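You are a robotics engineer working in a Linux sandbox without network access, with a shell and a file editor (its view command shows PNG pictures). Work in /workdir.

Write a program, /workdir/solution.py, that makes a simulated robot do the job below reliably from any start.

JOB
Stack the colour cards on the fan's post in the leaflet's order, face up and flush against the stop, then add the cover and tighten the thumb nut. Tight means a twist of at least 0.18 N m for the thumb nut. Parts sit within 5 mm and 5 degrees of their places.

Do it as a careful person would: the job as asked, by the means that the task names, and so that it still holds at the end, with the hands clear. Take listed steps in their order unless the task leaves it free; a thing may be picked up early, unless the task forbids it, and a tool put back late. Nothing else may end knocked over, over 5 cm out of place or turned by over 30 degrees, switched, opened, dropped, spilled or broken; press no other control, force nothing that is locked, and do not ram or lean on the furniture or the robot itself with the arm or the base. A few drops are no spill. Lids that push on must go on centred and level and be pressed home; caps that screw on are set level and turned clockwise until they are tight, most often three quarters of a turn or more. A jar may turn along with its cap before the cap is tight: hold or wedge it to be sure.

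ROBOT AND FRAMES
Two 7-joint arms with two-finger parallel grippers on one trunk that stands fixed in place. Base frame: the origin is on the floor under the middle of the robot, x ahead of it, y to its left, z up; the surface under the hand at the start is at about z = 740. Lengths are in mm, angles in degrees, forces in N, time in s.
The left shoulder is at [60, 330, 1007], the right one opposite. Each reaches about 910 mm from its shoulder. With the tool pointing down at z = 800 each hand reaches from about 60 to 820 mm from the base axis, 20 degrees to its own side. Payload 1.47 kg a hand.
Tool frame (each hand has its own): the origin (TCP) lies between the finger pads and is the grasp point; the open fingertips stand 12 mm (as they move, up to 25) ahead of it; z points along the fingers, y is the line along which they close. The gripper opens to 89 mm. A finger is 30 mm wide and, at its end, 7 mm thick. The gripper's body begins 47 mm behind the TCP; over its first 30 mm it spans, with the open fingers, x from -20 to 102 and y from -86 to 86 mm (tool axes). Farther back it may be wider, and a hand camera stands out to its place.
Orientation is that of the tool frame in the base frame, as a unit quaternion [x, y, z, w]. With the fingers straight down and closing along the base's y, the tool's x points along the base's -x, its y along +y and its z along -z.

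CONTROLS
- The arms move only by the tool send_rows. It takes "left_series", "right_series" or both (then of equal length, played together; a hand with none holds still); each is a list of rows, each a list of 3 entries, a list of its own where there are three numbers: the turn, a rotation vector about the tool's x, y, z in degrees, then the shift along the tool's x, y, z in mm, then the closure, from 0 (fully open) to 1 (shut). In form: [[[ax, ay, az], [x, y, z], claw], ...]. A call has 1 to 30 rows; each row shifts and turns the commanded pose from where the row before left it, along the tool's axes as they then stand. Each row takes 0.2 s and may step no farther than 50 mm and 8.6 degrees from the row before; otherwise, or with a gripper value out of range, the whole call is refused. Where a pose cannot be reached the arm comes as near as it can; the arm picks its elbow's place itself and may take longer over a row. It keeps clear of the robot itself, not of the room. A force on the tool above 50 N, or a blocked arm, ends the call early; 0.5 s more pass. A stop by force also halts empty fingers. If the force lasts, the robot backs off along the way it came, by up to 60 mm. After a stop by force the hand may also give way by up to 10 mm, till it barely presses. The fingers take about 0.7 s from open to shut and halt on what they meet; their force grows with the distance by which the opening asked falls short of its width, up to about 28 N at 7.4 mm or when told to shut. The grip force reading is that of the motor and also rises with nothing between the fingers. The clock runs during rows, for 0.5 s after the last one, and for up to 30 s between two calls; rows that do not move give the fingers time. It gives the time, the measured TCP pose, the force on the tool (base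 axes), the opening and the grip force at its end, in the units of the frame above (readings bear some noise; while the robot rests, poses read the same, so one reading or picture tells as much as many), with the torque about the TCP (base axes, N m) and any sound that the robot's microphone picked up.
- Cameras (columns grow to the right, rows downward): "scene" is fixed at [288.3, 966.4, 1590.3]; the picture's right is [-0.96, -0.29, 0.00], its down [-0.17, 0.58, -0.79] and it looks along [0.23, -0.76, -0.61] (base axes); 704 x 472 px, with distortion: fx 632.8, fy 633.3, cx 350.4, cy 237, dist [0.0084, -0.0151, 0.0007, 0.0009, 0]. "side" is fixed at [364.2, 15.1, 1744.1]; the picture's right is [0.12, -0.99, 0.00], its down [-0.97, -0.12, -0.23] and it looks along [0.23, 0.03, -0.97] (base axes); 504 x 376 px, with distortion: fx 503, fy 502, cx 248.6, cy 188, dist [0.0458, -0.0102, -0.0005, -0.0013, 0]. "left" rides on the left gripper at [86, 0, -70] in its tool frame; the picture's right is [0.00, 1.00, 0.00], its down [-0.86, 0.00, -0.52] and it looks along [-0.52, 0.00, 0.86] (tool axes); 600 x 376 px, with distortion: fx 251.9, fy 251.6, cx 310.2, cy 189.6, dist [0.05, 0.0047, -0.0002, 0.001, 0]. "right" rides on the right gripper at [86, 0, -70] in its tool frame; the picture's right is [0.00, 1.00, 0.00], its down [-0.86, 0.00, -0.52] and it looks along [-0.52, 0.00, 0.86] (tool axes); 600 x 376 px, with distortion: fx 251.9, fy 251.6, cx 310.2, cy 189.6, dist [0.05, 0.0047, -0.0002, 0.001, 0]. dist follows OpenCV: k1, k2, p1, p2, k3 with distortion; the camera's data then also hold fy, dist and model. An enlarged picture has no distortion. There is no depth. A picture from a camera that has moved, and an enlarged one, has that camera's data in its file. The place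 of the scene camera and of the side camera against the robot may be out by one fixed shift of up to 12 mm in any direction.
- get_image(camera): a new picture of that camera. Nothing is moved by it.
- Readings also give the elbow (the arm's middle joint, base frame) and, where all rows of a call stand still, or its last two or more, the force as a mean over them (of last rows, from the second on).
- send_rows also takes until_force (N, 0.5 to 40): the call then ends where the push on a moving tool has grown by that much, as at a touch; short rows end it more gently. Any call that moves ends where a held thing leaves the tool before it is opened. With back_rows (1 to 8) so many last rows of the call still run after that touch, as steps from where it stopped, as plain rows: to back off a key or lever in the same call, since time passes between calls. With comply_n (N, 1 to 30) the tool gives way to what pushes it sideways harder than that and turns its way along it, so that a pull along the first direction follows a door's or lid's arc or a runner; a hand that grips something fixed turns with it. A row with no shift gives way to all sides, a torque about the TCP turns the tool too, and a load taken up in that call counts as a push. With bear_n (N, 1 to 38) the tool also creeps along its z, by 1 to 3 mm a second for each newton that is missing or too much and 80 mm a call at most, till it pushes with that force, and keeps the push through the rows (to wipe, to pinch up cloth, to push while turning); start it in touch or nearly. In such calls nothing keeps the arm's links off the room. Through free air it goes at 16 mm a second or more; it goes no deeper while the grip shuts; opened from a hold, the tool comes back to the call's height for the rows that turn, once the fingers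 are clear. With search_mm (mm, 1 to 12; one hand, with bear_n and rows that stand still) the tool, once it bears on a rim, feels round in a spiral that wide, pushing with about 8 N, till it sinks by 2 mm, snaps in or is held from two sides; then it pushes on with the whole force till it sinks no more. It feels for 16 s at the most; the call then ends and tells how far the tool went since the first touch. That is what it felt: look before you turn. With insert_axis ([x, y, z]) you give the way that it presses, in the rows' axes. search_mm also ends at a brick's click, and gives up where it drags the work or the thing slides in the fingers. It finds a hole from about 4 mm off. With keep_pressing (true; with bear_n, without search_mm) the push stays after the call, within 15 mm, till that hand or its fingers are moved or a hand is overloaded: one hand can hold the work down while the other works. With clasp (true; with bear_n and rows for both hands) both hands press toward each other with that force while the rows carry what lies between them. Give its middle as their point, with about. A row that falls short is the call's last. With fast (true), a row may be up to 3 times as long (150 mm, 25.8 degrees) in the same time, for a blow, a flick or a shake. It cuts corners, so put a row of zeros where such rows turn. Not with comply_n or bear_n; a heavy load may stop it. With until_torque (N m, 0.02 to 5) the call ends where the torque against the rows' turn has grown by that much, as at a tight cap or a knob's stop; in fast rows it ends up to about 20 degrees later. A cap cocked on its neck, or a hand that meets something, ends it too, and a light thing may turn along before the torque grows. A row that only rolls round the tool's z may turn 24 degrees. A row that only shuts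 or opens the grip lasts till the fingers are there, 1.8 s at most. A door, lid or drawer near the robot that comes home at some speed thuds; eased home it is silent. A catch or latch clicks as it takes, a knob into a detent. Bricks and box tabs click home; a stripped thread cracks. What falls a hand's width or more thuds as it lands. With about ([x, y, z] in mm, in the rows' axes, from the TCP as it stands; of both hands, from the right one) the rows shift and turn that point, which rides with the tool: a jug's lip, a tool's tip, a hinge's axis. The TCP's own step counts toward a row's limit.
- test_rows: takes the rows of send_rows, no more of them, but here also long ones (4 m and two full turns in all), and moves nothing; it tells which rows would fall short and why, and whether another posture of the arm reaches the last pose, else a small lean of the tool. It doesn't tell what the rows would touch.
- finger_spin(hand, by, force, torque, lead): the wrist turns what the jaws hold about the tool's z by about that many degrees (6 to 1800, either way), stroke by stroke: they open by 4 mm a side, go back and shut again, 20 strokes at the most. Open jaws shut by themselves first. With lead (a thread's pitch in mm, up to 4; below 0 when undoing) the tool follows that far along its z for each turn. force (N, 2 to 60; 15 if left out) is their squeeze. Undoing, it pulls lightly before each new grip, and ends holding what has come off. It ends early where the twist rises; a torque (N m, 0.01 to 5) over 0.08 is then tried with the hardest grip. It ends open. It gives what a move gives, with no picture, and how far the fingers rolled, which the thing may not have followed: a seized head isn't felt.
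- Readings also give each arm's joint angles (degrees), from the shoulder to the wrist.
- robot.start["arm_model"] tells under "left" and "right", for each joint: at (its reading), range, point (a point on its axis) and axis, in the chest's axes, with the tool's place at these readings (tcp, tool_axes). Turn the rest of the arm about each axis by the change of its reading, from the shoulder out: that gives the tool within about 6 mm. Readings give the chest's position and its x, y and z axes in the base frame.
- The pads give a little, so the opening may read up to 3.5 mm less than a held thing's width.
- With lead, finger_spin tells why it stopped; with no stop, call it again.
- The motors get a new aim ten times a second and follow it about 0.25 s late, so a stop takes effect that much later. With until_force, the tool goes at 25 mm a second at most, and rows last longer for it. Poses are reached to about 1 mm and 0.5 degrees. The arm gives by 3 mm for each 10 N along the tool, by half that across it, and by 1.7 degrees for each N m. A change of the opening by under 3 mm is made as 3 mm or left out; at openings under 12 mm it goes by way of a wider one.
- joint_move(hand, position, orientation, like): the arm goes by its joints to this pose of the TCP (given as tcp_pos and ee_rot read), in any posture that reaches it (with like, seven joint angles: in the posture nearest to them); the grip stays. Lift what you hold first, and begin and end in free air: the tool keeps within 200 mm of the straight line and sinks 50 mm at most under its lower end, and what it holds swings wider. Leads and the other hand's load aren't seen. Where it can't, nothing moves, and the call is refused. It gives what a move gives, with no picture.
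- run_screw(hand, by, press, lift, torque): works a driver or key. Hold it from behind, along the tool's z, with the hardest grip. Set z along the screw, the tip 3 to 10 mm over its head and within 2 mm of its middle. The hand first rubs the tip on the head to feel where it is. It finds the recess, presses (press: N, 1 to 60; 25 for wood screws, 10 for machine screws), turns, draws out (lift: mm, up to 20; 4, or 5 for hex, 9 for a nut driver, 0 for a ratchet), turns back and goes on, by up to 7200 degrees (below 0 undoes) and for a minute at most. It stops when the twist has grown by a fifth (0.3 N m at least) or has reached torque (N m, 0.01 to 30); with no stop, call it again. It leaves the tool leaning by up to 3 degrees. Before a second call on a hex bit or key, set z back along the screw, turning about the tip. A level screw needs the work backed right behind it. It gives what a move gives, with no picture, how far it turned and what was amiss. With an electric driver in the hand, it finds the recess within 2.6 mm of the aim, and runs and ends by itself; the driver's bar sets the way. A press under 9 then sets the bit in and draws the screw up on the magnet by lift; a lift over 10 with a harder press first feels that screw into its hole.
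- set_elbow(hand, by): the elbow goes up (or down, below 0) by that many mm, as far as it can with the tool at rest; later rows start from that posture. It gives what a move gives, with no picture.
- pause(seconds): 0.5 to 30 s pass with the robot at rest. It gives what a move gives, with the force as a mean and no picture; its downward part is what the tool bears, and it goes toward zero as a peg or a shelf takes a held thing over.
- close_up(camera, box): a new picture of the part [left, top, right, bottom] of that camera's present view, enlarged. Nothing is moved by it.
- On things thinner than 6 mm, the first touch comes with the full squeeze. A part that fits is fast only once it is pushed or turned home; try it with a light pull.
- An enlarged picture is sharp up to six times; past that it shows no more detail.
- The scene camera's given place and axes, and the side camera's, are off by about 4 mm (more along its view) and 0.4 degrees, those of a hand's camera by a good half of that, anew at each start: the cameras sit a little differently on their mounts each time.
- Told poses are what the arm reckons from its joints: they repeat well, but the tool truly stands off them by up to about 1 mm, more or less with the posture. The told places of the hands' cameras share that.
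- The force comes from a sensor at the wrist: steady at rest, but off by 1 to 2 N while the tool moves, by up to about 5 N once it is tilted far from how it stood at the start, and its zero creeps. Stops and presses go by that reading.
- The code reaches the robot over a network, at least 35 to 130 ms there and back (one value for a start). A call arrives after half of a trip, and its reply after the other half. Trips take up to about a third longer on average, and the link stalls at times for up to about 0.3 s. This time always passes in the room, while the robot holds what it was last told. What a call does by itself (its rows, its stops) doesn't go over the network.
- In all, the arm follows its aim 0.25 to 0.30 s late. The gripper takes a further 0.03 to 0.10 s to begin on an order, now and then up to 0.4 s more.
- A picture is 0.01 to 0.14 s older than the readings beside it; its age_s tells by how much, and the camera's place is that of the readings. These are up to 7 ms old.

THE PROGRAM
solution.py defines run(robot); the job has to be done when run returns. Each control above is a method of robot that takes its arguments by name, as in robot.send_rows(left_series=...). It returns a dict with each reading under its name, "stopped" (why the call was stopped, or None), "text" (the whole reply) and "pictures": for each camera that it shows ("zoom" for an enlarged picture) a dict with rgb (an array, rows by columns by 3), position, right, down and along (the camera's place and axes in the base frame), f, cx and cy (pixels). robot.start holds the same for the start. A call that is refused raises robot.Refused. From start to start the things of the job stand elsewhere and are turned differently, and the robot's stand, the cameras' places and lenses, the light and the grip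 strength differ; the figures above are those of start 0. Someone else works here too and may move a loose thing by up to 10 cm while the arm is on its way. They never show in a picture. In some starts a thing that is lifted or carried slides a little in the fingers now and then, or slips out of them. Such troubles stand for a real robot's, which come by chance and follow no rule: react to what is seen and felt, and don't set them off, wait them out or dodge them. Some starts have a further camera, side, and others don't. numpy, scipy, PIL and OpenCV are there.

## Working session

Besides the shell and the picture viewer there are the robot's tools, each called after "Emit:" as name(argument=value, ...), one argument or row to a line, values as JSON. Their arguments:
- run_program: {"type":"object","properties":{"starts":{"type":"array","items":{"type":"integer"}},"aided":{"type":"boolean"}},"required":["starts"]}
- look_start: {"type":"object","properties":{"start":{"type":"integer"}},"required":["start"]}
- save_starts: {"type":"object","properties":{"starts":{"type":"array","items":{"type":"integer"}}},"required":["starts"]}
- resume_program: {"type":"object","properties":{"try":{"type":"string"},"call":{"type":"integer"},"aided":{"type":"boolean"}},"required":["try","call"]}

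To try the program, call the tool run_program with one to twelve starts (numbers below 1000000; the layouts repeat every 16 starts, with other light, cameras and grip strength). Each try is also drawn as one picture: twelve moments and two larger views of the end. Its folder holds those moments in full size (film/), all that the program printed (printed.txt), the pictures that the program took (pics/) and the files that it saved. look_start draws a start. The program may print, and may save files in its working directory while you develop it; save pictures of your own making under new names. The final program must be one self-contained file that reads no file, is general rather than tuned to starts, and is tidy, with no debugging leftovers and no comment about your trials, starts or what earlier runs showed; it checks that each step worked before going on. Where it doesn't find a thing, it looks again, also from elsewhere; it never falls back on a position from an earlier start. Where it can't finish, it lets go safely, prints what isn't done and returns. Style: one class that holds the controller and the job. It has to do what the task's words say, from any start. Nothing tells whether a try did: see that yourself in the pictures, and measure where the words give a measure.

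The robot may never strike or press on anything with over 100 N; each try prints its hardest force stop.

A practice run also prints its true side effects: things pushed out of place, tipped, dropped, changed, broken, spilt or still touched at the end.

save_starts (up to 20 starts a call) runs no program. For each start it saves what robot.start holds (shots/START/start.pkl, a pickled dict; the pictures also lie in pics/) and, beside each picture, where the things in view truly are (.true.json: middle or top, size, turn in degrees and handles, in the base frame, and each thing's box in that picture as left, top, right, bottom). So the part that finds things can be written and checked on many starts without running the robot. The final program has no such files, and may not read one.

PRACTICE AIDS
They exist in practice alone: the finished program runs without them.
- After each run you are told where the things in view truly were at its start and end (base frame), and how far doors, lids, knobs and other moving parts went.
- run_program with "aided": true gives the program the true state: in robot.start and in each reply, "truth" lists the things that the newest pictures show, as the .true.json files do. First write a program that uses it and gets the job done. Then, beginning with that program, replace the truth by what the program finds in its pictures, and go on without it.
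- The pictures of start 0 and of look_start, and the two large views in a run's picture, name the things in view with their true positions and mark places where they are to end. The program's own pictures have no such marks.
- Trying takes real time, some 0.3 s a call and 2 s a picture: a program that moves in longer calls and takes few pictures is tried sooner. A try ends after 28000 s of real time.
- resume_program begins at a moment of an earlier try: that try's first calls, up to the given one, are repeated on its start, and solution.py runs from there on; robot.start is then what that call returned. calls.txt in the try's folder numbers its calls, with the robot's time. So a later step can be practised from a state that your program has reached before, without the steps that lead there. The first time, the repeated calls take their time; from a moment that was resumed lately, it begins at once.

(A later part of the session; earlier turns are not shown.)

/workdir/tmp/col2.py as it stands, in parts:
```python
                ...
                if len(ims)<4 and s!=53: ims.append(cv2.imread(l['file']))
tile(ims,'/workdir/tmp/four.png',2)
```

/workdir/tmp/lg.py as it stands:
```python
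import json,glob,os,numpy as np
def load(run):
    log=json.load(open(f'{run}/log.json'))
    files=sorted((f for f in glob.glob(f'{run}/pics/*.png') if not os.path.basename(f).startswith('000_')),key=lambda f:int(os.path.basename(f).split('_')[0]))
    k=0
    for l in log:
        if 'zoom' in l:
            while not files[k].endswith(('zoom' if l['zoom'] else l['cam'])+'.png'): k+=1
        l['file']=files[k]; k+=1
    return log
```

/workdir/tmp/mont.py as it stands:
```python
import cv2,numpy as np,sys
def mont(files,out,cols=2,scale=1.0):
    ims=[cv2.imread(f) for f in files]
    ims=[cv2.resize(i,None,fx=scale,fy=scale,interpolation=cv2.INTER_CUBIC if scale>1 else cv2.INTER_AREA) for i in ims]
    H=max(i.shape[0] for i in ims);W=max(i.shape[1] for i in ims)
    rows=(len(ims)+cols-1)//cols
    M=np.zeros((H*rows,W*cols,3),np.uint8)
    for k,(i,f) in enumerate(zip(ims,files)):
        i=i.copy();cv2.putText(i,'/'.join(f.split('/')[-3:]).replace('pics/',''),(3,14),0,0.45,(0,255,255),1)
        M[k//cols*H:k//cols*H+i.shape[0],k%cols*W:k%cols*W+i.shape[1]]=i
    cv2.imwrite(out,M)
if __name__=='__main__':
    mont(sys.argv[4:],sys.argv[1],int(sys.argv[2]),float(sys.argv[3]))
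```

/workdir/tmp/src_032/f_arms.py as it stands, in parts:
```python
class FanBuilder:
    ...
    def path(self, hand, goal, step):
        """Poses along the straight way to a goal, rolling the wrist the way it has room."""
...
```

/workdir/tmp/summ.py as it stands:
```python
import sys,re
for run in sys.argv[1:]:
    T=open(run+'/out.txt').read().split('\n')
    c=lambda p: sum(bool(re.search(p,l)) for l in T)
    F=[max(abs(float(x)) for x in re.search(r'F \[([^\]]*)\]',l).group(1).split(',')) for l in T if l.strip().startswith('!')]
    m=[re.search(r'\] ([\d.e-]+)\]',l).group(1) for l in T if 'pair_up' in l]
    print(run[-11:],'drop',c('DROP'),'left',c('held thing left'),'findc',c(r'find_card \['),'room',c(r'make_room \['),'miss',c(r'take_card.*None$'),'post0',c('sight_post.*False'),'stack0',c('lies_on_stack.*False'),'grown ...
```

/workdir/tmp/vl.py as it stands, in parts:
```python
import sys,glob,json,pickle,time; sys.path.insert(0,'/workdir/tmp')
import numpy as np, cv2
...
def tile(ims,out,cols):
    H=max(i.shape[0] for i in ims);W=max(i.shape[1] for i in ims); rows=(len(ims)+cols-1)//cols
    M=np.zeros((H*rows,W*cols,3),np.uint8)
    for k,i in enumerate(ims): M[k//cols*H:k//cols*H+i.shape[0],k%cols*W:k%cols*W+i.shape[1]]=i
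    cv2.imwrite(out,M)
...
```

Emit:
run_program(
  starts=[96,97,98,99,100,101,102,103,104,105,106,107],
  aided=true,
)

```text
start 96: the program ran to its end; ended at 732 s after 428 calls; force stops 0; side effects: none; picture: runs/033_start96/film.png
truly, at the start (base frame, mm): blue colour card middle [554.0, -205.0, 763.0], turned -90.0 degrees; teal colour card middle [626.0, 245.0, 763.0], turned -90.0 degrees; green colour card middle [698.0, -205.0, 763.0], turned -90.0 degrees; yellow colour card middle [482.0, 245.0, 763.0], turned -90.0 degrees; orange colour card middle [698.0, 245.0, 763.0], turned -90.0 degrees; red colour card middle [626.0, -205.0, 763.0], turned -90.0 degrees; pink colour card middle [554.0, 245.0, 763.0], turned -90.0 degrees; grey colour card middle [482.0, -205.0, 763.0], turned -90.0 degrees; fan cover middle [685.0, 20.0, 763.0], turned -90.0 degrees; thumb nut middle [512.0, 49.0, 759.0], turned -96.0 degrees; fan back middle [580.0, 20.0, 779.0], turned -90.0 degrees; colour fan board middle [590.0, 20.0, 750.0], turned -90.0 degrees
truly, at the end (base frame, mm): blue colour card middle [580.0, 20.0, 763.0], turned -90.0 degrees; teal colour card middle [580.0, 20.0, 767.0], turned -90.0 degrees; green colour card middle [580.0, 20.0, 771.0], turned -90.0 degrees; yellow colour card middle [580.0, 20.0, 775.0], turned -90.0 degrees; orange colour card middle [580.0, 20.0, 779.0], turned -90.0 degrees; red colour card middle [580.0, 20.0, 783.0], turned -90.0 degrees; pink colour card middle [580.0, 20.0, 787.0], turned -90.0 degrees; grey colour card middle [580.0, 20.0, 791.0], turned -90.0 degrees; fan cover middle [580.0, 20.0, 795.0], turned -90.0 degrees; thumb nut middle [580.0, 80.0, 804.0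], turned -48.0 degrees; grey t-shirt middle [552.0, 548.0, 781.0], its own corners (two of the hem, then the upper outer ends) [[684.0, 547.0, 743.0], [537.0, 524.0, 742.0], [649.0, 653.0, 741.0], [637.0, 482.0, 741.0]], the middle of its top edge [423.0, 573.0, 747.0], 13% lying open; fan back middle [580.0, 20.0, 779.0], turned -90.0 degrees

start 97: the program ran to its end; ended at 741 s after 444 calls; force stops 0; side effects: none; picture: runs/033_start97/film.png
truly, at the start (base frame, mm): blue colour card middle [504.0, -305.0, 763.0], turned -90.0 degrees; teal colour card middle [576.0, 145.0, 763.0], turned -90.0 degrees; green colour card middle [648.0, -305.0, 763.0], turned -90.0 degrees; yellow colour card middle [432.0, 145.0, 763.0], turned -90.0 degrees; orange colour card middle [648.0, 145.0, 763.0], turned -90.0 degrees; red colour card middle [576.0, -305.0, 763.0], turned -90.0 degrees; pink colour card middle [504.0, 145.0, 763.0], turned -90.0 degrees; grey colour card middle [432.0, -305.0, 763.0], turned -90.0 degrees; fan cover middle [635.0, -80.0, 763.0], turned -90.0 degrees; thumb nut middle [451.0, -187.0, 759.0], turned -114.0 degrees; fan back middle [530.0, -80.0, 779.0], turned -90.0 degrees; colour fan board middle [540.0, -80.0, 750.0], turned -90.0 degrees; grey t-shirt middle [502.0, 448.0, 781.0], its own corners (two of the hem, then the upper outer ends) [[634.0, 447.0, 743.0], [487.0, 424.0, 742.0], [599.0, 553.0, 741.0], [588.0, 382.0, 741.0]], the middle of its top edge [373.0, 473.0, 747.0], 13% lying open; leaflet middle [836.0, -136.0, 873.0], turned -95.0 degrees
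truly, at the end (base frame, mm): blue colour card middle [530.0, -80.0, 763.0], turned -90.0 degrees; teal colour card middle [530.0, -80.0, 767.0], turned -90.0 degrees; green colour card middle [530.0, -80.0, 771.0], turned -90.0 degrees; yellow colour card middle [530.0, -81.0, 775.0], turned -90.0 degrees; orange colour card middle [530.0, -81.0, 779.0], turned -90.0 degrees; red colour card middle [530.0, -80.0, 783.0], turned -90.0 degrees; pink colour card middle [530.0, -80.0, 787.0], turned -90.0 degrees; grey colour card middle [530.0, -80.0, 791.0], turned -90.0 degrees; fan cover middle [530.0, -80.0, 795.0], turned -90.0 degrees; thumb nut middle [530.0, -20.0, 804.0], turned -155.0 degrees; grey t-shirt middle [502.0, 448.0, 781.0], its own corners (two of the hem, then the upper outer ends) [[634.0, 447.0, 743.0], [487.0, 424.0, 742.0], [599.0, 553.0, 741.0], [588.0, 382.0, 741.0]], the middle of its top edge [373.0, 473.0, 747.0], 13% lying open; fan back middle [530.0, -80.0, 779.0], turned -90.0 degrees; colour fan board middle [540.0, -80.0, 750.0], turned -90.0 degrees

start 98: the program ran to its end; ended at 782 s after 450 calls; force stops 0; side effects: none; picture: runs/033_start98/film.png
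truly, at the start (base frame, mm): blue colour card middle [604.0, -155.0, 763.0], turned -90.0 degrees; teal colour card middle [676.0, 295.0, 763.0], turned -90.0 degrees; green colour card middle [748.0, -155.0, 763.0], turned -90.0 degrees; yellow colour card middle [532.0, 295.0, 763.0], turned -90.0 degrees; orange colour card middle [748.0, 295.0, 763.0], turned -90.0 degrees; red colour card middle [676.0, -155.0, 763.0], turned -90.0 degrees; pink colour card middle [604.0, 295.0, 763.0], turned -90.0 degrees; grey colour card middle [532.0, -155.0, 763.0], turned -90.0 degrees; fan cover middle [735.0, 70.0, 763.0], turned -90.0 degrees; thumb nut middle [499.0, 86.0, 759.0], turned 139.0 degrees; fan back middle [630.0, 70.0, 779.0], turned -90.0 degrees; colour fan board middle [640.0, 70.0, 750.0], turned -90.0 degrees
truly, at the end (base frame, mm): blue colour card middle [630.0, 69.0, 763.0], turned -90.0 degrees; teal colour card middle [630.0, 69.0, 767.0], turned -90.0 degrees; green colour card middle [630.0, 69.0, 771.0], turned -90.0 degrees; yellow colour card middle [630.0, 69.0, 775.0], turned -90.0 degrees; orange colour card middle [630.0, 69.0, 779.0], turned -90.0 degrees; red colour card middle [631.0, 69.0, 783.0], turned -90.0 degrees; pink colour card middle [630.0, 69.0, 787.0], turned -90.0 degrees; grey colour card middle [630.0, 69.0, 791.0], turned -90.0 degrees; fan cover middle [630.0, 68.0, 795.0], turned -90.0 degrees; thumb nut middle [630.0, 129.0, 804.0], turned 117.0 degrees; grey t-shirt middle [603.0, 598.0, 781.0], its own corners (two of the hem, then the upper outer ends) [[734.0, 597.0, 743.0], [587.0, 574.0, 742.0], [700.0, 702.0, 741.0], [688.0, 531.0, 741.0]], the middle of its top edge [473.0, 623.0, 747.0],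 13% lying open

start 99: the program ran to its end; ended at 875 s after 483 calls; force stops 0; side effects: none; picture: runs/033_start99/film.png
truly, at the start (base frame, mm): blue colour card middle [504.0, -205.0, 763.0], turned -90.0 degrees; teal colour card middle [576.0, 245.0, 763.0], turned -90.0 degrees; green colour card middle [648.0, -205.0, 763.0], turned -90.0 degrees; yellow colour card middle [432.0, 245.0, 763.0], turned -90.0 degrees; orange colour card middle [648.0, 245.0, 763.0], turned -90.0 degrees; red colour card middle [576.0, -205.0, 763.0], turned -90.0 degrees; pink colour card middle [504.0, 245.0, 763.0], turned -90.0 degrees; grey colour card middle [432.0, -205.0, 763.0], turned -90.0 degrees; fan cover middle [635.0, 20.0, 763.0], turned -90.0 degrees; thumb nut middle [379.0, -25.0, 750.0], turned -32.0 degrees; fan back middle [530.0, 20.0, 779.0], turned -90.0 degrees; colour fan board middle [540.0, 20.0, 750.0], turned -90.0 degrees
truly, at the end (base frame, mm): blue colour card middle [531.0, 20.0, 763.0], turned -88.0 degrees; teal colour card middle [531.0, 21.0, 767.0], turned -88.0 degrees; green colour card middle [531.0, 20.0, 771.0], turned -88.0 degrees; yellow colour card middle [531.0, 20.0, 775.0], turned -88.0 degrees; orange colour card middle [531.0, 21.0, 779.0], turned -89.0 degrees; red colour card middle [531.0, 20.0, 783.0], turned -89.0 degrees; pink colour card middle [531.0, 20.0, 787.0], turned -89.0 degrees; grey colour card middle [531.0, 21.0, 791.0], turned -89.0 degrees; fan cover middle [531.0, 21.0, 795.0], turned -89.0 degrees; thumb nut middle [530.0, 80.0, 804.0], turned 172.0 degrees; grey t-shirt middle [503.0, 548.0, 781.0], its own corners (two of the hem, then the upper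 outer ends) [[634.0, 547.0, 743.0], [487.0, 524.0, 742.0], [600.0, 652.0, 741.0], [588.0, 481.0, 741.0]], the middle of its top edge [373.0, 573.0, 747.0], 13% lying open; fan back middle [530.0, 20.0, 779.0], turned -90.0 degrees; colour fan board middle [540.0, 20.0, 750.0], turned -90.0 degrees

start 100: the program ran to its end; ended at 792 s after 460 calls; force stops 0; side effects: none; picture: runs/033_start100/film.png
truly, at the start (base frame, mm): blue colour card middle [604.0, -205.0, 763.0], turned -90.0 degrees; teal colour card middle [676.0, 245.0, 763.0], turned -90.0 degrees; green colour card middle [748.0, -205.0, 763.0], turned -90.0 degrees; yellow colour card middle [532.0, 245.0, 763.0], turned -90.0 degrees; orange colour card middle [748.0, 245.0, 763.0], turned -90.0 degrees; red colour card middle [676.0, -205.0, 763.0], turned -90.0 degrees; pink colour card middle [604.0, 245.0, 763.0], turned -90.0 degrees; grey colour card middle [532.0, -205.0, 763.0], turned -90.0 degrees; fan cover middle [735.0, 20.0, 763.0], turned -90.0 degrees; thumb nut middle [564.0, -77.0, 759.0], turned 54.0 degrees; fan back middle [630.0, 20.0, 779.0], turned -90.0 degrees
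truly, at the end (base frame, mm): blue colour card middle [630.0, 20.0, 763.0], turned -90.0 degrees; teal colour card middle [630.0, 19.0, 767.0], turned -90.0 degrees; green colour card middle [630.0, 20.0, 771.0], turned -90.0 degrees; yellow colour card middle [630.0, 19.0, 775.0], turned -90.0 degrees; orange colour card middle [630.0, 20.0, 779.0], turned -90.0 degrees; red colour card middle [630.0, 20.0, 783.0], turned -90.0 degrees; pink colour card middle [630.0, 20.0, 787.0], turned -90.0 degrees; grey colour card middle [630.0, 20.0, 791.0], turned -90.0 degrees; fan cover middle [630.0, 19.0, 795.0], turned -90.0 degrees; thumb nut middle [630.0, 80.0, 804.0], turned 102.0 degrees; grey t-shirt middle [603.0, 548.0, 781.0], its own corners (two of the hem, then the upper outer ends) [[734.0, 547.0, 743.0], [587.0, 524.0, 742.0], [700.0, 652.0, 741.0], [688.0, 481.0, 741.0]], the middle of its top edge [473.0, 573.0, 747.0], 13% lying open

start 101: the program ran to its end; ended at 650 s after 436 calls; force stops 0; side effects: none; picture: runs/033_start101/film.png
truly, at the start (base frame, mm): blue colour card middle [604.0, -105.0, 763.0], turned -90.0 degrees; teal colour card middle [676.0, 345.0, 763.0], turned -90.0 degrees; green colour card middle [748.0, -105.0, 763.0], turned -90.0 degrees; yellow colour card middle [532.0, 345.0, 763.0], turned -90.0 degrees; orange colour card middle [748.0, 345.0, 763.0], turned -90.0 degrees; red colour card middle [676.0, -105.0, 763.0], turned -90.0 degrees; pink colour card middle [604.0, 345.0, 763.0], turned -90.0 degrees; grey colour card middle [532.0, -105.0, 763.0], turned -90.0 degrees; fan cover middle [735.0, 120.0, 763.0], turned -90.0 degrees; thumb nut middle [496.0, 60.0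, 759.0], turned 10.0 degrees; fan back middle [630.0, 120.0, 779.0], turned -90.0 degrees; colour fan board middle [640.0, 120.0, 750.0], turned -90.0 degrees
truly, at the end (base frame, mm): blue colour card middle [595.0, 160.0, 767.0], turned 32.0 degrees; teal colour card middle [595.0, 159.0, 771.0], turned 32.0 degrees; green colour card middle [594.0, 159.0, 775.0], turned 32.0 degrees; yellow colour card middle [594.0, 159.0, 779.0], turned 32.0 degrees; orange colour card middle [594.0, 158.0, 783.0], turned 32.0 degrees; red colour card middle [595.0, 159.0, 787.0], turned 32.0 degrees; pink colour card middle [594.0, 158.0, 791.0], turned 32.0 degrees; grey colour card middle [595.0, 158.0, 795.0], turned 32.0 degrees; fan cover middle [595.0, 158.0, 799.0], turned 32.0 degrees; thumb nut middle [544.0, 125.0, 812.0], turned 67.0 degrees; fan back middle [595.0, 159.0, 784.0], turned 32.0 degrees; colour fan board middle [640.0, 120.0, 750.0], turned -90.0 degrees; leaflet middle [961.0, 95.0, 873.0], turned -81.0 degrees
Stopped with 9 of 9 cards on the post: the fan's back was not found.
Not done: tighten the thumb nut.

start 102: the program ran to its end; ended at 853 s after 489 calls; force stops 0; side effects: none; picture: runs/033_start102/film.png
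truly, at the start (base frame, mm): blue colour card middle [454.0, -155.0, 763.0], turned -90.0 degrees; teal colour card middle [526.0, 295.0, 763.0], turned -90.0 degrees; green colour card middle [598.0, -155.0, 763.0], turned -90.0 degrees; yellow colour card middle [382.0, 295.0, 763.0], turned -90.0 degrees; orange colour card middle [598.0, 295.0, 763.0], turned -90.0 degrees; red colour card middle [526.0, -155.0, 763.0], turned -90.0 degrees; pink colour card middle [454.0, 295.0, 763.0], turned -90.0 degrees; grey colour card middle [382.0, -155.0, 763.0], turned -90.0 degrees; fan cover middle [585.0, 70.0, 763.0], turned -90.0 degrees; thumb nut middle [348.0, 13.0, 759.0], turned -142.0 degrees; fan back middle [480.0, 70.0, 779.0], turned -90.0 degrees; colour fan board middle [490.0, 70.0, 750.0], turned -90.0 degrees; leaflet middle [774.0, -19.0, 873.0], turned -85.0 degrees
truly, at the end (base frame, mm): blue colour card middle [480.0, 71.0, 763.0], turned -90.0 degrees; teal colour card middle [480.0, 70.0, 767.0], turned -90.0 degrees; green colour card middle [480.0, 70.0, 771.0], turned -90.0 degrees; yellow colour card middle [480.0, 70.0, 775.0], turned -90.0 degrees; orange colour card middle [480.0, 70.0, 779.0], turned -90.0 degrees; red colour card middle [480.0, 70.0, 783.0], turned -90.0 degrees; pink colour card middle [480.0, 70.0, 787.0], turned -90.0 degrees; grey colour card middle [480.0, 70.0, 791.0], turned -90.0 degrees; fan cover middle [480.0, 70.0, 795.0], turned -90.0 degrees; thumb nut middle [480.0, 130.0, 804.0], turned 167.0 degrees; fan back middle [480.0, 70.0, 779.0], turned -90.0 degrees; colour fan board middle [490.0, 70.0, 750.0], turned -90.0 degrees; leaflet middle [774.0, -19.0, 873.0], turned -85.0 degrees

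start 103: the program ran to its end; ended at 738 s after 420 calls; force stops 0; side effects: none; picture: runs/033_start103/film.png
truly, at the start (base frame, mm): blue colour card middle [604.0, -255.0, 763.0], turned -90.0 degrees; teal colour card middle [676.0, 195.0, 763.0], turned -90.0 degrees; green colour card middle [748.0, -255.0, 763.0], turned -90.0 degrees; yellow colour card middle [532.0, 195.0, 763.0], turned -90.0 degrees; orange colour card middle [748.0, 195.0, 763.0], turned -90.0 degrees; red colour card middle [676.0, -255.0, 763.0], turned -90.0 degrees; pink colour card middle [604.0, 195.0, 763.0], turned -90.0 degrees; grey colour card middle [532.0, -255.0, 763.0], turned -90.0 degrees; fan cover middle [735.0, -30.0, 763.0], turned -90.0 degrees; thumb nut middle [506.0, -59.0, 759.0], turned 166.0 degrees; fan back middle [630.0, -30.0, 779.0], turned -90.0 degrees; colour fan board middle [640.0, -30.0, 750.0], turned -90.0 degrees; grey t-shirt middle [602.0, 498.0, 781.0], its own corners (two of the hem, then the upper outer ends) [[734.0, 497.0, 743.0], [587.0, 474.0, 742.0], [699.0, 603.0, 741.0], [687.0, 432.0, 741.0]], the middle of its top edge [473.0, 523.0, 747.0], 13% lying open
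truly, at the end (base frame, mm): blue colour card middle [631.0, -30.0, 763.0], turned -90.0 degrees; teal colour card middle [630.0, -31.0, 767.0], turned -90.0 degrees; green colour card middle [630.0, -31.0, 771.0], turned -90.0 degrees; yellow colour card middle [630.0, -31.0, 775.0], turned -90.0 degrees; orange colour card middle [630.0, -31.0, 779.0], turned -90.0 degrees; red colour card middle [630.0, -30.0, 783.0], turned -90.0 degrees; pink colour card middle [630.0, -31.0, 787.0], turned -90.0 degrees; grey colour card middle [630.0, -30.0, 791.0], turned -90.0 degrees; fan cover middle [630.0, -31.0, 795.0], turned -90.0 degrees; thumb nut middle [630.0, 30.0, 804.0], turned 102.0 degrees; grey t-shirt middle [602.0, 498.0, 781.0], its own corners (two of the hem, then the upper outer ends) [[734.0, 497.0, 743.0], [587.0, 474.0, 742.0], [699.0, 603.0, 741.0], [687.0, 432.0, 741.0]], the middle of its top edge [473.0, 523.0, 747.0], 13% lying open

start 104: the program ran to its end; ended at 788 s after 458 calls; force stops 0; side effects: none; picture: runs/033_start104/film.png
truly, at the start (base frame, mm): blue colour card middle [604.0, -205.0, 763.0], turned -90.0 degrees; teal colour card middle [676.0, 245.0, 763.0], turned -90.0 degrees; green colour card middle [748.0, -205.0, 763.0], turned -90.0 degrees; yellow colour card middle [532.0, 245.0, 763.0], turned -90.0 degrees; orange colour card middle [748.0, 245.0, 763.0], turned -90.0 degrees; red colour card middle [676.0, -205.0, 763.0], turned -90.0 degrees; pink colour card middle [604.0, 245.0, 763.0], turned -90.0 degrees; grey colour card middle [532.0, -205.0, 763.0], turned -90.0 degrees; fan cover middle [735.0, 20.0, 763.0], turned -90.0 degrees; thumb nut middle [512.0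, -80.0, 759.0], turned 89.0 degrees; fan back middle [630.0, 20.0, 779.0], turned -90.0 degrees; colour fan board middle [640.0, 20.0, 750.0], turned -90.0 degrees; grey t-shirt middle [602.0, 548.0, 781.0], its own corners (two of the hem, then the upper outer ends) [[734.0, 547.0, 743.0], [587.0, 524.0, 742.0], [699.0, 653.0, 741.0], [687.0, 482.0, 741.0]], the middle of its top edge [473.0, 573.0, 747.0], 13% lying open
truly, at the end (base frame, mm): blue colour card middle [632.0, 20.0, 763.0], turned -90.0 degrees; teal colour card middle [631.0, 20.0, 767.0], turned -90.0 degrees; green colour card middle [632.0, 20.0, 771.0], turned -90.0 degrees; yellow colour card middle [631.0, 20.0, 775.0], turned -90.0 degrees; orange colour card middle [631.0, 20.0, 779.0], turned -90.0 degrees; red colour card middle [631.0, 20.0, 783.0], turned -90.0 degrees; pink colour card middle [632.0, 20.0, 787.0], turned -90.0 degrees; grey colour card middle [631.0, 20.0, 791.0], turned -90.0 degrees; fan cover middle [631.0, 20.0, 795.0], turned -90.0 degrees; thumb nut middle [631.0, 80.0, 804.0], turned 38.0 degrees; grey t-shirt middle [602.0, 548.0, 781.0], its own corners (two of the hem, then the upper outer ends) [[734.0, 547.0, 743.0], [587.0, 524.0, 742.0], [699.0, 653.0, 741.0], [687.0, 482.0, 741.0]], the middle of its top edge [473.0, 573.0, 747.0], 13% lying open

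start 105: the program ran to its end; ended at 760 s after 434 calls; force stops 0; side effects: none; picture: runs/033_start105/film.png
truly, at the start (base frame, mm): blue colour card middle [554.0, -205.0, 763.0], turned -90.0 degrees; teal colour card middle [626.0, 245.0, 763.0], turned -90.0 degrees; green colour card middle [698.0, -205.0, 763.0], turned -90.0 degrees; yellow colour card middle [482.0, 245.0, 763.0], turned -90.0 degrees; orange colour card middle [698.0, 245.0, 763.0], turned -90.0 degrees; red colour card middle [626.0, -205.0, 763.0], turned -90.0 degrees; pink colour card middle [554.0, 245.0, 763.0], turned -90.0 degrees; grey colour card middle [482.0, -205.0, 763.0], turned -90.0 degrees; fan cover middle [685.0, 20.0, 763.0], turned -90.0 degrees; thumb nut middle [455.0, 39.0, 759.0], turned 159.0 degrees; fan back middle [580.0, 20.0, 779.0], turned -90.0 degrees; colour fan board middle [590.0, 20.0, 750.0], turned -90.0 degrees
truly, at the end (base frame, mm): blue colour card middle [580.0, 20.0, 763.0], turned -90.0 degrees; teal colour card middle [580.0, 20.0, 767.0], turned -90.0 degrees; green colour card middle [580.0, 20.0, 771.0], turned -90.0 degrees; yellow colour card middle [580.0, 20.0, 775.0], turned -90.0 degrees; orange colour card middle [580.0, 20.0, 779.0], turned -90.0 degrees; red colour card middle [580.0, 20.0, 783.0], turned -90.0 degrees; pink colour card middle [580.0, 20.0, 787.0], turned -90.0 degrees; grey colour card middle [580.0, 21.0, 791.0], turned -90.0 degrees; fan cover middle [580.0, 20.0, 795.0], turned -90.0 degrees; thumb nut middle [580.0, 80.0, 804.0], turned 128.0 degrees; grey t-shirt middle [552.0, 548.0, 781.0], its own corners (two of the hem, then the upper outer ends) [[684.0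, 547.0, 743.0], [537.0, 524.0, 742.0], [649.0, 653.0, 741.0], [637.0, 482.0, 741.0]], the middle of its top edge [423.0, 573.0, 747.0], 13% lying open; fan back middle [580.0, 20.0, 779.0], turned -90.0 degrees

start 106: the program ran to its end; ended at 1483 s after 498 calls; force stops 0; side effects: none; picture: runs/033_start106/film.png
truly, at the start (base frame, mm): blue colour card middle [504.0, -305.0, 763.0], turned -90.0 degrees; teal colour card middle [576.0, 145.0, 763.0], turned -90.0 degrees; green colour card middle [648.0, -305.0, 763.0], turned -90.0 degrees; yellow colour card middle [432.0, 145.0, 763.0], turned -90.0 degrees; orange colour card middle [648.0, 145.0, 763.0], turned -90.0 degrees; red colour card middle [576.0, -305.0, 763.0], turned -90.0 degrees; pink colour card middle [504.0, 145.0, 763.0], turned -90.0 degrees; grey colour card middle [432.0, -305.0, 763.0], turned -90.0 degrees; fan cover middle [635.0, -80.0, 763.0], turned -90.0 degrees; thumb nut middle [425.0, -124.0, 759.0], turned 19.0 degrees; fan back middle [530.0, -80.0, 779.0], turned -90.0 degrees; grey t-shirt middle [502.0, 448.0, 781.0], its own corners (two of the hem, then the upper outer ends) [[634.0, 447.0, 743.0], [487.0, 424.0, 742.0], [599.0, 553.0, 741.0], [588.0, 382.0, 741.0]], the middle of its top edge [373.0, 473.0, 747.0], 13% lying open; colour fan board middle [540.0, -80.0, 750.0], turned -90.0 degrees
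truly, at the end (base frame, mm): blue colour card middle [533.0, -81.0, 763.0], turned -87.0 degrees; teal colour card middle [534.0, -80.0, 767.0], turned -87.0 degrees; green colour card middle [534.0, -81.0, 771.0], turned -87.0 degrees; yellow colour card middle [535.0, -80.0, 775.0], turned -86.0 degrees; orange colour card middle [536.0, -80.0, 779.0], turned -85.0 degrees; red colour card middle [536.0, -81.0, 783.0], turned -85.0 degrees; pink colour card middle [536.0, -81.0, 787.0], turned -85.0 degrees; grey colour card middle [438.0, -292.0, 780.0], turned 71.0 degrees; fan cover middle [635.0, -80.0, 763.0], turned -90.0 degrees; thumb nut middle [425.0, -124.0, 759.0], turned 19.0 degrees; grey t-shirt middle [502.0, 448.0, 781.0], its own corners (two of the hem, then the upper outer ends) [[634.0, 447.0, 743.0], [487.0, 424.0, 742.0], [599.0, 553.0, 741.0], [588.0, 382.0, 741.0]], the middle of its top edge [373.0, 473.0, 747.0], 13% lying open; fan back middle [531.0, -80.0, 779.0], turned -90.0 degrees; colour fan board middle [540.0, -80.0, 750.0], turned -90.0 degrees
Stopped with 7 of 9 cards on the post: a card is not to be found face up.
Not done: stack the cards against the stop and add the cover; tighten the thumb nut.

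start 107: the program ran to its end; ended at 648 s after 385 calls; force stops 0; side effects: none; picture: runs/033_start107/film.png
truly, at the start (base frame, mm): blue colour card middle [504.0, -305.0, 763.0], turned -90.0 degrees; teal colour card middle [576.0, 145.0, 763.0], turned -90.0 degrees; green colour card middle [648.0, -305.0, 763.0], turned -90.0 degrees; yellow colour card middle [432.0, 145.0, 763.0], turned -90.0 degrees; orange colour card middle [648.0, 145.0, 763.0], turned -90.0 degrees; red colour card middle [576.0, -305.0, 763.0], turned -90.0 degrees; pink colour card middle [504.0, 145.0, 763.0], turned -90.0 degrees; grey colour card middle [432.0, -305.0, 763.0], turned -90.0 degrees; fan cover middle [635.0, -80.0, 763.0], turned -90.0 degrees; thumb nut middle [460.0, -103.0, 759.0], turned -93.0 degrees; fan back middle [530.0, -80.0, 779.0], turned -90.0 degrees; colour fan board middle [540.0, -80.0, 750.0], turned -90.0 degrees; grey t-shirt middle [502.0, 448.0, 781.0], its own corners (two of the hem, then the upper outer ends) [[634.0, 447.0, 743.0], [487.0, 424.0, 742.0], [599.0, 553.0, 741.0], [588.0, 382.0, 741.0]], the middle of its top edge [373.0, 473.0, 747.0], 13% lying open
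truly, at the end (base frame, mm): blue colour card middle [530.0, -80.0, 763.0], turned -90.0 degrees; teal colour card middle [530.0, -81.0, 767.0], turned -90.0 degrees; green colour card middle [530.0, -81.0, 771.0], turned -90.0 degrees; yellow colour card middle [530.0, -81.0, 775.0], turned -90.0 degrees; orange colour card middle [530.0, -81.0, 779.0], turned -90.0 degrees; red colour card middle [530.0, -81.0, 783.0], turned -90.0 degrees; pink colour card middle [530.0, -80.0, 787.0], turned -90.0 degrees; grey colour card middle [530.0, -80.0, 791.0], turned -90.0 degrees; fan cover middle [530.0, -80.0, 795.0], turned -90.0 degrees; thumb nut middle [530.0, -20.0, 804.0], turned -138.0 degrees; grey t-shirt middle [502.0, 448.0, 781.0], its own corners (two of the hem, then the upper outer ends) [[634.0, 447.0, 743.0], [487.0, 424.0, 742.0], [599.0, 553.0, 741.0], [588.0, 382.0, 741.0]], the middle of its top edge [373.0, 473.0, 747.0], 13% lying open; fan back middle [530.0, -80.0, 779.0], turned -90.0 degrees; colour fan board middle [540.0, -80.0, 750.0], turned -90.0 degrees
```

```bash
cd /workdir && python3 tmp/summ.py runs/033_*; sed -n '/^stack_cards -> /,$p' runs/033_start101/out.txt | cut -c1-230 | head -70
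```

```text
33_start100 drop 3 left 0 findc 2 room 0 miss 0 post0 0 stack0 0 grown 0 fan0 0 nutf 2 nut0 0 cen0 0 pinch 4 block 0 short 0 sheets 2 margin ['0.0159'] Fmax 1.1
33_start101 drop 2 left 0 findc 1 room 0 miss 0 post0 0 stack0 0 grown 0 fan0 1 nutf 5 nut0 0 cen0 0 pinch 2 block 0 short 0 sheets 2 margin ['0.017'] Fmax 20.3
33_start102 drop 5 left 0 findc 5 room 1 miss 0 post0 0 stack0 0 grown 0 fan0 0 nutf 2 nut0 0 cen0 0 pinch 4 block 0 short 0 sheets 2 margin ['0.0212'] Fmax 1.5
33_start103 drop 2 left 0 findc 1 room 0 miss 0 post0 0 stack0 0 grown 1 fan0 0 nutf 2 nut0 0 cen0 0 pinch 4 block 0 short 0 sheets 2 margin ['0.0211'] Fmax 1.0
33_start104 drop 2 left 0 findc 1 room 0 miss 0 post0 0 stack0 0 grown 0 fan0 0 nutf 3 nut0 0 cen0 0 pinch 4 block 0 short 0 sheets 2 margin ['0.0185'] Fmax 1.3
33_start105 drop 2 left 0 findc 1 room 0 miss 0 post0 0 stack0 0 grown 0 fan0 0 nutf 2 nut0 0 cen0 0 pinch 4 block 0 short 0 sheets 2 margin ['0.0203'] Fmax 0.6
33_start106 drop 3 left 0 findc 7 room 4 miss 0 post0 0 stack0 0 grown 0 fan0 0 nutf 0 nut0 0 cen0 0 pinch 0 block 0 short 0 sheets 2 margin ['0.0209'] Fmax 1.6
33_start107 drop 1 left 0 findc 0 room 0 miss 0 post0 0 stack0 0 grown 0 fan0 0 nutf 2 nut0 0 cen0 0 pinch 4 block 0 short 0 sheets 2 margin ['0.0194'] Fmax 0.7
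033_start96 drop 2 left 0 findc 1 room 0 miss 0 post0 0 stack0 0 grown 0 fan0 0 nutf 2 nut0 0 cen0 0 pinch 4 block 0 short 0 sheets 2 margin ['0.0214'] Fmax 0.9
033_start97 drop 3 left 0 findc 2 room 0 miss 0 post0 0 stack0 0 grown 0 fan0 0 nutf 2 nut0 0 cen0 0 pinch 4 block 0 short 0 sheets 2 margin ['0.0192'] Fmax 0.9
033_start98 drop 4 left 0 findc 3 room 0 miss 0 post0 0 stack0 0 grown 0 fan0 0 nutf 2 nut0 0 cen0 0 pinch 4 block 0 short 0 sheets 2 margin ['0.017'] Fmax 0.8
033_start99 drop 3 left 0 findc 2 room 0 miss 0 post0 0 stack0 0 grown 0 fan0 0 nutf 5 nut0 0 cen0 0 pinch 4 block 0 short 0 sheets 2 margin ['0.019'] Fmax 2.1
stack_cards -> None
@@ stack_cards calls=299
fetch_nut [] t=395
 find_nut [0] t=395
  #78 left
   #79 left zoom
   .fit_nut -> fit<616.1 63.1 803.7 h90.8 t76.9> s0.70 [0.59 0.   0.91 0.  ] v1.00
   .fit_nut -> fit<616.2 62.3 803.4 h-89.2 t77.0> s0.71 [0.62 0.   0.87 0.  ] v1.00
   #80 left zoom
   .fit_nut -> fit<495.8 57.8 760.0 h30.4 t1.0> s0.95 [0.98 0.85 0.   0.  ] v1.00
  spot_nut[left pic [549.55  88.84]] -> True
  nut_grip[0] -> [left <495.8 57.8 779.3 h89.6 t180.0>]
   #81 left zoom
   #82 left zoom
   .fit_nut -> fit<495.8 59.1 761.0 h120.0 t0.8> s0.97 [0.99 0.9  0.   0.  ] v1.00
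  measure_nut[left <495.8 57.8 779.3 h89.6 t180.0>] -> True nut<495.8 59.1 761.0 h120.0 t0.8> gap -44.7 TRUE nut [496.0, 60.0, 759.0] y10.0 t0
 find_nut -> None nut<495.8 59.1 761.0 h120.0 t0.8> gap -44.7 TRUE nut [496.0, 60.0, 759.0] y10.0 t0
 nut_grip[0] -> [left <495.8 59.1 780.2 h89.6 t180.0>]
 take_nut[left <495.8 59.1 780.2 h89.6 t180.0>] -> None
 find_nut [1] t=424
  #83 left
   #84 left zoom
   .fit_nut -> fit<562.3 78.5 761.6 h120.1 t1.1> s0.92 [0.94 0.85 0.   0.  ] v1.00
  spot_nut[left pic [495.75 109.05]] -> True
  nut_grip[1] -> [left <562.3 78.5 780.9 h119.6 t180.0>]
   #85 left zoom
   #86 left zoom
   .fit_nut -> fit<563.0 78.9 760.3 h29.7 t1.1> s0.94 [0.97 0.85 0.   0.  ] v1.00
  measure_nut[left <562.3 78.5 780.9 h119.6 t180.0>] -> True nut<563.0 78.9 760.3 h29.7 t1.1> gap -45.3 TRUE nut [563.0, 80.0, 759.0] y11.0 t0
 find_nut -> None nut<563.0 78.9 760.3 h29.7 t1.1> gap -45.3 TRUE nut [563.0, 80.0, 759.0] y11.0 t0
 nut_grip[1] -> [left <563.0 78.9 779.6 h134.6 t180.0>]
 take_nut[left <563.0 78.9 779.6 h134.6 t180.0>] -> <-0.1 -0.6 19.0 h104.9 t178.8>
 start_nut [left <-0.1 -0.6 19.0 h104.9 t178.8>] t=447
  ** DROP 9 at 6/6 <631.3 136.4 853.3 h89.5 t180.0> TRUE nut [577.0, 116.0, 759.0] y-175.0 t180
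  nut_in_hand[left <-0.1 -0.6 19.0 h104.9 t178.8>] -> None
 start_nut -> False nut<563.0 78.9 760.3 h29.7 t1.1> gap -45.3 TRUE nut [577.0, 116.0, 759.0] y-175.0 t180
 find_nut [2] t=450
  #87 left
   #88 left zoom
   .fit_nut -> fit<577.5 112.7 754.9 h150.1 t178.7> s0.91 [0.91 0.8  0.97 0.  ] v1.00
  spot_nut[left pic [563.01 128.94]] -> True
  nut_grip[2] -> [left <569.0 112.8 778.2 h179.6 t160.0>]
   #89 left zoom
   #90 left zoom
   .fit_nut -> fit<577.1 114.9 758.0 h120.0 t179.7> s0.90 [0.98 0.57 0.93 0.  ] v1.00
  measure_nut[left <569.0 112.8 778.2 h179.6 t160.0>] -> True nut<577.1 114.9 758.0 h120.0 t179.7> gap -47.6 TRUE nut [577.0, 116.0, 759.0] y-175.0 t180
 find_nut -> None nut<577.1 114.9 758.0 h120.0 t179.7> gap -47.6 TRUE nut [577.0, 116.0, 759.0] y-175.0 t180
 nut_grip[2] -> [left <568.6 115.0 781.3 h179.6 t160.0>]
 take_nut[left <568.6 115.0 781.3 h179.6 t160.0>] -> <-0.2 0.4 24.8 h61.2 t19.7>
 lay_nut [left <-0.2 0.4 24.8 h61.2 t19.7>] t=479
  ! 488.7 left at <529.6 135.6 776.1 h-44.7 t113.9> aim <529.4 135.1 765.4 h-45.0 t114.0> op 25.7 F [0.4, 0.4, -0.1] stopped in row 8 (left hand): the force on the tool changed by as much as was asked; the commanded pose now li []
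 lay_nut -> None nut<545.2 119.2 765.9 h-132.7 t0.0> gap -39.7 TRUE nut [546.0, 123.0, 764.0] y45.0 t90
 find_nut [3] t=491
  #91 left
   #92 left zoom
   .fit_nut -> fit<624.1 197.0 800.5 h-83.0 t125.8> s0.43 [0.41 0.49 0.44 0.  ] v1.00
   .fit_nut -> fit<624.5 196.2 800.0 h-24.1 t87.3> s0.59 [0.59 0.   0.61 0.  ] v1.00
   #93 left zoom
   .fit_nut -> fit<546.9 120.9 765.5 h45.4 t89.5> s0.94 [0.91 0.   0.99 0.  ] v1.00
  spot_nut[left pic [545.22 169.23]] -> True
  nut_grip[3] -> [left <541.9 125.8 783.7 h-44.6 t180.0>]
   #94 left zoom
   #95 left zoom
   .fit_nut -> fit<546.7 120.9 764.1 h45.2 t90.2> s0.94 [0.94 0.45 0.5  0.  ] v1.00
  measure_nut[left <541.9 125.8 783.7 h-44.6 t180.0>] -> True nut<546.7 120.9 764.1 h45.2 t90.2> gap -41.6 TRUE nut [546.0, 123.0, 764.0] y45.0 t90
 find_nut -> None nut<546.7 120.9 764.1 h45.2 t90.2> gap -41.6 TRUE nut [546.0, 123.0, 764.0] y45.0 t90
 nut_grip[3] -> [left <541.7 125.9 782.3 h-44.8 t180.0>]
 take_nut[left <541.7 125.9 782.3 h-44.8 t180.0>] -> <6.9 -0.4 17.6 h-89.9 t89.6>
 lay_nut [left <6.9 -0.4 17.6 h-89.9 t89.6>] t=534
  ! 538.4 left at <532.8 130.9 780.2 h-45.0 t130.0> aim <532.2 131.2 761.2 h-45.0 t130.0> op 23.9 F [0.3, 0.9, -0.2] stopped in row 4 (left hand): the force on the tool changed by as much as was asked; the commanded pose now li []
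```

```bash
cd /workdir && grep -n "DROP" runs/033_start106/out.txt; awk '/DROP 7/{f=1} f' runs/033_start106/out.txt | grep -v "^ *#" | cut -c1-220 | head -50
```

```text
86:   ** DROP 0 at 2/6 <513.0 -231.2 852.3 h90.9 t179.8> TRUE blue [507.0, -298.0, 763.0] y-89.0 t0
255:   ** DROP 6 at 5/7 <523.0 -27.1 852.6 h91.1 t179.7> TRUE pink [489.0, 17.0, 761.0] y-113.0 t8
299:   ** DROP 7 at 6/6 <530.8 -98.8 852.6 h91.6 t179.7> TRUE grey [509.0, -173.0, 793.0] y-96.0 t29
   ** DROP 7 at 6/6 <530.8 -98.8 852.6 h91.6 t179.7> TRUE grey [509.0, -173.0, 793.0] y-96.0 t29
   card_in_hand[right <51.9 0.3 15.6 h-0.0 t179.8>] -> None
  thread -> False
  find_card [card<529.5 -46.9 836.9 h91.7 t0.0>] t=421
    .stray_cards_in -> [<508.6 -119.9 819.0 h90.2 t28.3> <633.0 -17.9 762.8 h90.6 t0.1> <539.8 -194.4 772.5 h118.8 t72.6> <528.9 -18.3 791.0 h91.9 t1.8>]
   spot_card[pic [531.27 -56.88] card<508.6 -119.9 819.0 h90.2 t28.3>] -> True TRUE grey [509.0, -174.0, 791.0] y-90.0 t28
   .fit_card -> fit<508.4 -120.9 819.4 h90.2 t28.4> s1.00 [1. 1. 1. 1.] v1.00
  find_card -> None TRUE grey [509.0, -174.0, 791.0] y-90.0 t28
  choose_grip[card<508.4 -120.9 819.4 h90.2 t28.4> [52]] -> [right 40 <-40.0 0.0 15.7 h0.0 t180.0>]
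   .fit_card -> fit<508.2 -121.1 818.0 h90.2 t26.8> s1.00 [1. 1. 1. 1.] v1.00
  sight_card[right card<508.2 -121.1 818.0 h90.2 t26.8>] -> True TRUE grey [509.0, -174.0, 791.0] y-90.0 t28
   .fit_card -> fit<506.7 -122.5 817.6 h95.7 t27.2> s0.29 [0.15 0.16 1.   0.55] v1.00
    .stray_cards_in -> [<555.3 -125.3 764.5 h-88.2 t72.9> <553.0 -45.5 768.9 h90.5 t72.9>]
   spot_card[pic [ 508.2  -121.1   817.95] card<508.2 -121.1 818.0 h90.2 t26.8>] -> False TRUE grey [438.0, -292.0, 780.0] y71.0 t90
   find_card [card<508.2 -121.1 818.0 h90.2 t26.8>] t=444
     .stray_cards_in -> [<551.9 -145.3 766.9 h-90.0 t80.7> <552.3 -117.3 763.3 h-88.6 t80.7>]
    spot_card[pic [ 508.37 -124.66] card<508.2 -121.1 818.0 h90.2 t26.8>] -> False TRUE grey [438.0, -292.0, 780.0] y71.0 t90
     .stray_cards_in -> [<632.7 -17.1 764.2 h90.5 t0.1> <529.4 -17.4 786.4 h90.8 t0.1> <562.4 -142.9 760.1 h-90.1 t53.4>]
    spot_card[pic [530.07 -10.41] card<562.4 -142.9 760.1 h-90.1 t53.4>] -> True TRUE grey [438.0, -292.0, 780.0] y71.0 t90
    .fit_card -> fit<562.6 -142.6 763.2 h-89.2 t57.6> s0.77 [0.95 0.75 0.22 0.57] v1.00
   find_card -> None TRUE grey [438.0, -292.0, 780.0] y71.0 t90
  sight_card[right card<562.6 -142.6 763.2 h-89.2 t57.6>] -> False TRUE grey [438.0, -292.0, 780.0] y71.0 t90
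  choose_grip[card<562.6 -142.6 763.2 h-89.2 t57.6> [52]] -> [left 40 <-52.1 0.0 19.4 h0.0 t150.0>]
  make_room [card<562.6 -142.6 763.2 h-89.2 t57.6>] t=496
    .fit_card -> fit<562.6 -142.7 763.2 h-89.2 t57.9> s0.79 [0.97 0.75 0.44 0.49] v1.00
   sight_card[right card<562.6 -142.7 763.2 h-89.2 t57.9>] -> True TRUE grey [438.0, -292.0, 780.0] y71.0 t90
   let_down [card<562.6 -142.7 763.2 h-89.2 t57.9>] t=498
    easiest -> [right [<562.0 -81.6 793.7 h-89.2 t180.0>]]
    ! 511.3 right at <562.2 -81.0 804.4 h-89.2 t179.7> aim <562.0 -81.6 793.5 h-89.2 t180.0> op 0.0 F [0.0, -0.6, 1.6] stopped in row 27 (right hand): the force on the tool changed by as much as was asked; the commanded 
    ! 516.5 right at <571.2 -80.2 848.6 h-89.2 t179.7> aim <571.0 -78.2 852.2 h-89.2 t179.7> op 0.0 F [0.4, -0.3, -0.1]  [] J [32.4, 26.3, -7.3, 102.1, 4.2, 51.9, 112.4]
   let_down -> None
   find_card [card<562.6 -142.7 763.2 h-89.2 t57.9>] t=518
     .stray_cards_in -> [<529.8 -18.8 790.2 h91.2 t1.8> <633.5 -18.2 762.0 h90.4 t0.0> <559.7 -23.1 764.5 h91.4 t53.4>]
    spot_card[pic [561.79 -33.11] card<559.7 -23.1 764.5 h91.4 t53.4>] -> True TRUE grey [438.0, -292.0, 780.0] y71.0 t90
    .fit_card -> fit<559.4 -21.1 764.9 h91.3 t53.8> s0.75 [1.   0.54 0.45 0.37] v1.00
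     .stray_cards_in -> [<632.5 -16.8 765.7 h90.5 t0.1> <529.8 -18.6 791.0 h91.2 t1.7> <509.9 -151.5 767.8 h-96.2 t74.0>]
    spot_card[pic [530.07 -10.41] card<559.7 -23.1 764.5 h91.4 t53.4>] -> False TRUE grey [438.0, -292.0, 780.0] y71.0 t90
     .stray_cards_in -> [<548.5 -142.9 801.1 h-30.5 t84.6>]
    spot_card[pic [ 530.07 -230.41] card<559.7 -23.1 764.5 h91.4 t53.4>] -> False TRUE grey [438.0, -292.0, 780.0] y71.0 t90
     .stray_cards_in -> [<630.4 -7.9 771.5 h90.6 t1.2> <530.2 -8.6 795.2 h90.8 t1.2> <538.0 20.0 787.9 h86.2 t45.3>]
    spot_card[pic [530.07 199.59] card<559.7 -23.1 764.5 h91.4 t53.4>] -> False TRUE grey [438.0, -292.0, 780.0] y71.0 t90
     .stray_cards_in -> [<632.7 -16.8 763.4 h90.5 t0.1> <531.2 -20.2 783.1 h91.1 t0.1>]
    spot_card[pic [400.07 -10.41] card<559.7 -23.1 764.5 h91.4 t53.4>] -> False TRUE grey [438.0, -292.0, 780.0] y71.0 t90
     .stray_cards_in -> [<506.7 -39.5 764.6 h91.4 t78.7> <632.2 -21.1 766.7 h90.4 t0.0> <529.6 -21.6 788.9 h91.4 t0.0>]
    spot_card[pic [561.79 -33.11] card<559.7 -23.1 764.5 h91.4 t53.4>] -> False TRUE grey [438.0, -292.0, 780.0] y71.0 t90
     .stray_cards_in -> [<529.5 -21.3 788.3 h91.2 t0.0> <509.9 -39.6 766.9 h91.3 t85.2> <633.9 -18.7 760.9 h90.0 t0.1>]
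    spot_card[pic [530.07 -10.41] card<559.7 -23.1 764.5 h91.4 t53.4>] -> False TRUE grey [438.0, -292.0, 780.0] y71.0 t90
     .stray_cards_in -> [<629.9 -27.7 769.4 h90.3 t0.1> <528.6 -26.6 790.8 h91.3 t0.1>]
    spot_card[pic [ 530.07 -230.41] card<559.7 -23.1 764.5 h91.4 t53.4>] -> False TRUE grey [438.0, -292.0, 780.0] y71.0 t90
     .stray_cards_in -> []
```

```bash
cd /workdir && sed -n '/^stack_cards -> /,$p' runs/033_start101/out.txt | cut -c1-250 | sed -n '71,110p'; cat > tmp/show.py <<'EOF'
import sys; sys.path.insert(0,'/workdir/tmp')
from vl import *
L=load(sys.argv[1]); ids=list(map(int,sys.argv[2:]))
ims=[]
for i in ids:
    im=cv2.imread(L[i]['file']); cv2.putText(im,'#%d call %d'%(i,L[i]['call']),(5,20),0,0.7,(0,255,255),2); ims.append(im)
tile(ims,'/workdir/tmp/four.png',2)
EOF
grep -n "#" runs/033_start106/out.txt | awk -F: '$1>295 && $1<330' | tr '\n' ' '
```

```text
 lay_nut -> None nut<545.8 118.6 774.2 h46.1 t0.0> gap -31.5 TRUE nut [538.0, 128.0, 759.0] y71.0 t0
 find_nut [4] t=541
  #96 left
   #97 left zoom
   .fit_nut -> fit<622.3 202.1 801.0 h-33.2 t69.1> s0.48 [0.43 0.44 0.82 0.  ] v1.00
   .fit_nut -> fit<619.6 203.6 800.3 h-177.8 t79.7> s0.76 [0.79 0.   0.72 0.  ] v1.00
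   #98 left zoom
   .fit_nut -> fit<537.9 126.0 760.9 h30.3 t1.0> s0.94 [0.96 0.9  0.   0.  ] v1.00
  spot_nut[left pic [545.77 168.58]] -> True
  nut_grip[4] -> [left <537.9 126.0 780.2 h89.6 t180.0>]
   #99 left zoom
   #100 left zoom
   .fit_nut -> fit<537.9 126.6 761.0 h0.0 t0.5> s0.98 [0.99 0.95 0.   0.  ] v1.00
  measure_nut[left <537.9 126.0 780.2 h89.6 t180.0>] -> True nut<537.9 126.6 761.0 h0.0 t0.5> gap -44.6 TRUE nut [538.0, 128.0, 759.0] y71.0 t0
 find_nut -> None nut<537.9 126.6 761.0 h0.0 t0.5> gap -44.6 TRUE nut [538.0, 128.0, 759.0] y71.0 t0
 nut_grip[4] -> [left <537.9 126.6 780.3 h89.6 t180.0>]
 take_nut[left <537.9 126.6 780.3 h89.6 t180.0>] -> <0.9 0.1 19.2 h89.5 t179.4>
 start_nut [left <0.9 0.1 19.2 h89.5 t179.4>] t=581
   #101 left zoom
   .best_fit -> fit<629.7 136.3 826.6 h-0.0 t0.7> s0.87 [0.98 0.95 0.   0.  ] v0.69
  nut_in_hand[left <0.9 0.1 19.2 h89.5 t179.4>] -> <0.9 -0.3 19.7 h89.5 t179.3>
   #102 left zoom
   .best_fit -> fit<630.5 178.6 761.2 h89.6 t0.0> s1.00 [1. 1. 0. 0.] v1.00
  sight_post[left] -> True fan<630.5 178.6 761.1 h89.6 t0.0> TRUE back [630.0, 120.0, 779.0] y-90.0 t0
   #103 left zoom
   .best_fit -> fit<630.3 136.4 823.5 h0.4 t1.2> s0.85 [0.98 0.9  0.   0.  ] v0.72
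  nut_in_hand[left <0.9 -0.3 19.7 h89.5 t179.3>] -> <1.0 -0.5 23.3 h89.5 t178.9>
   #104 left zoom
   .best_fit -> fit<628.8 181.7 761.1 h89.6 t0.0> s0.70 [0.68 0.77 0.   0.  ] v1.00
  sight_post[left] -> True fan<628.8 181.7 761.1 h89.6 t0.0> TRUE back [685.0, 114.0, 791.0] y-24.0 t2
   #105 left zoom
   .best_fit -> fit<628.6 139.6 827.6 h-0.2 t2.6> s0.79 [0.93 0.75 0.   0.  ] v0.73
  nut_in_hand[left <1.0 -0.5 23.3 h89.5 t178.9>] -> <1.3 0.0 23.0 h89.5 t177.5>
   #106 left zoom
   .best_fit -> fit<627.2 182.5 761.1 h89.6 t0.0> s0.41 [0.4  0.43 0.   0.  ] v1.00
   find_fan [[right]] t=609
     #107 right
     .fit_fan -> fit<629.7 179.6 761.1 h90.1 t0.0> s0.21 [0.28 0.03 0.   0.  ] v1.00
    measure_fan[[right]] -> False fan<628.8 181.7 761.1 h89.6 t0.0> TRUE back [509.0, 533.0, 903.0] y33.0 t4
    #108 right
303:   #72 right 306:   #73 right 310:   #74 right 313:   #75 right 318:    #76 right 321:    #77 right 324:    #78 right 
```

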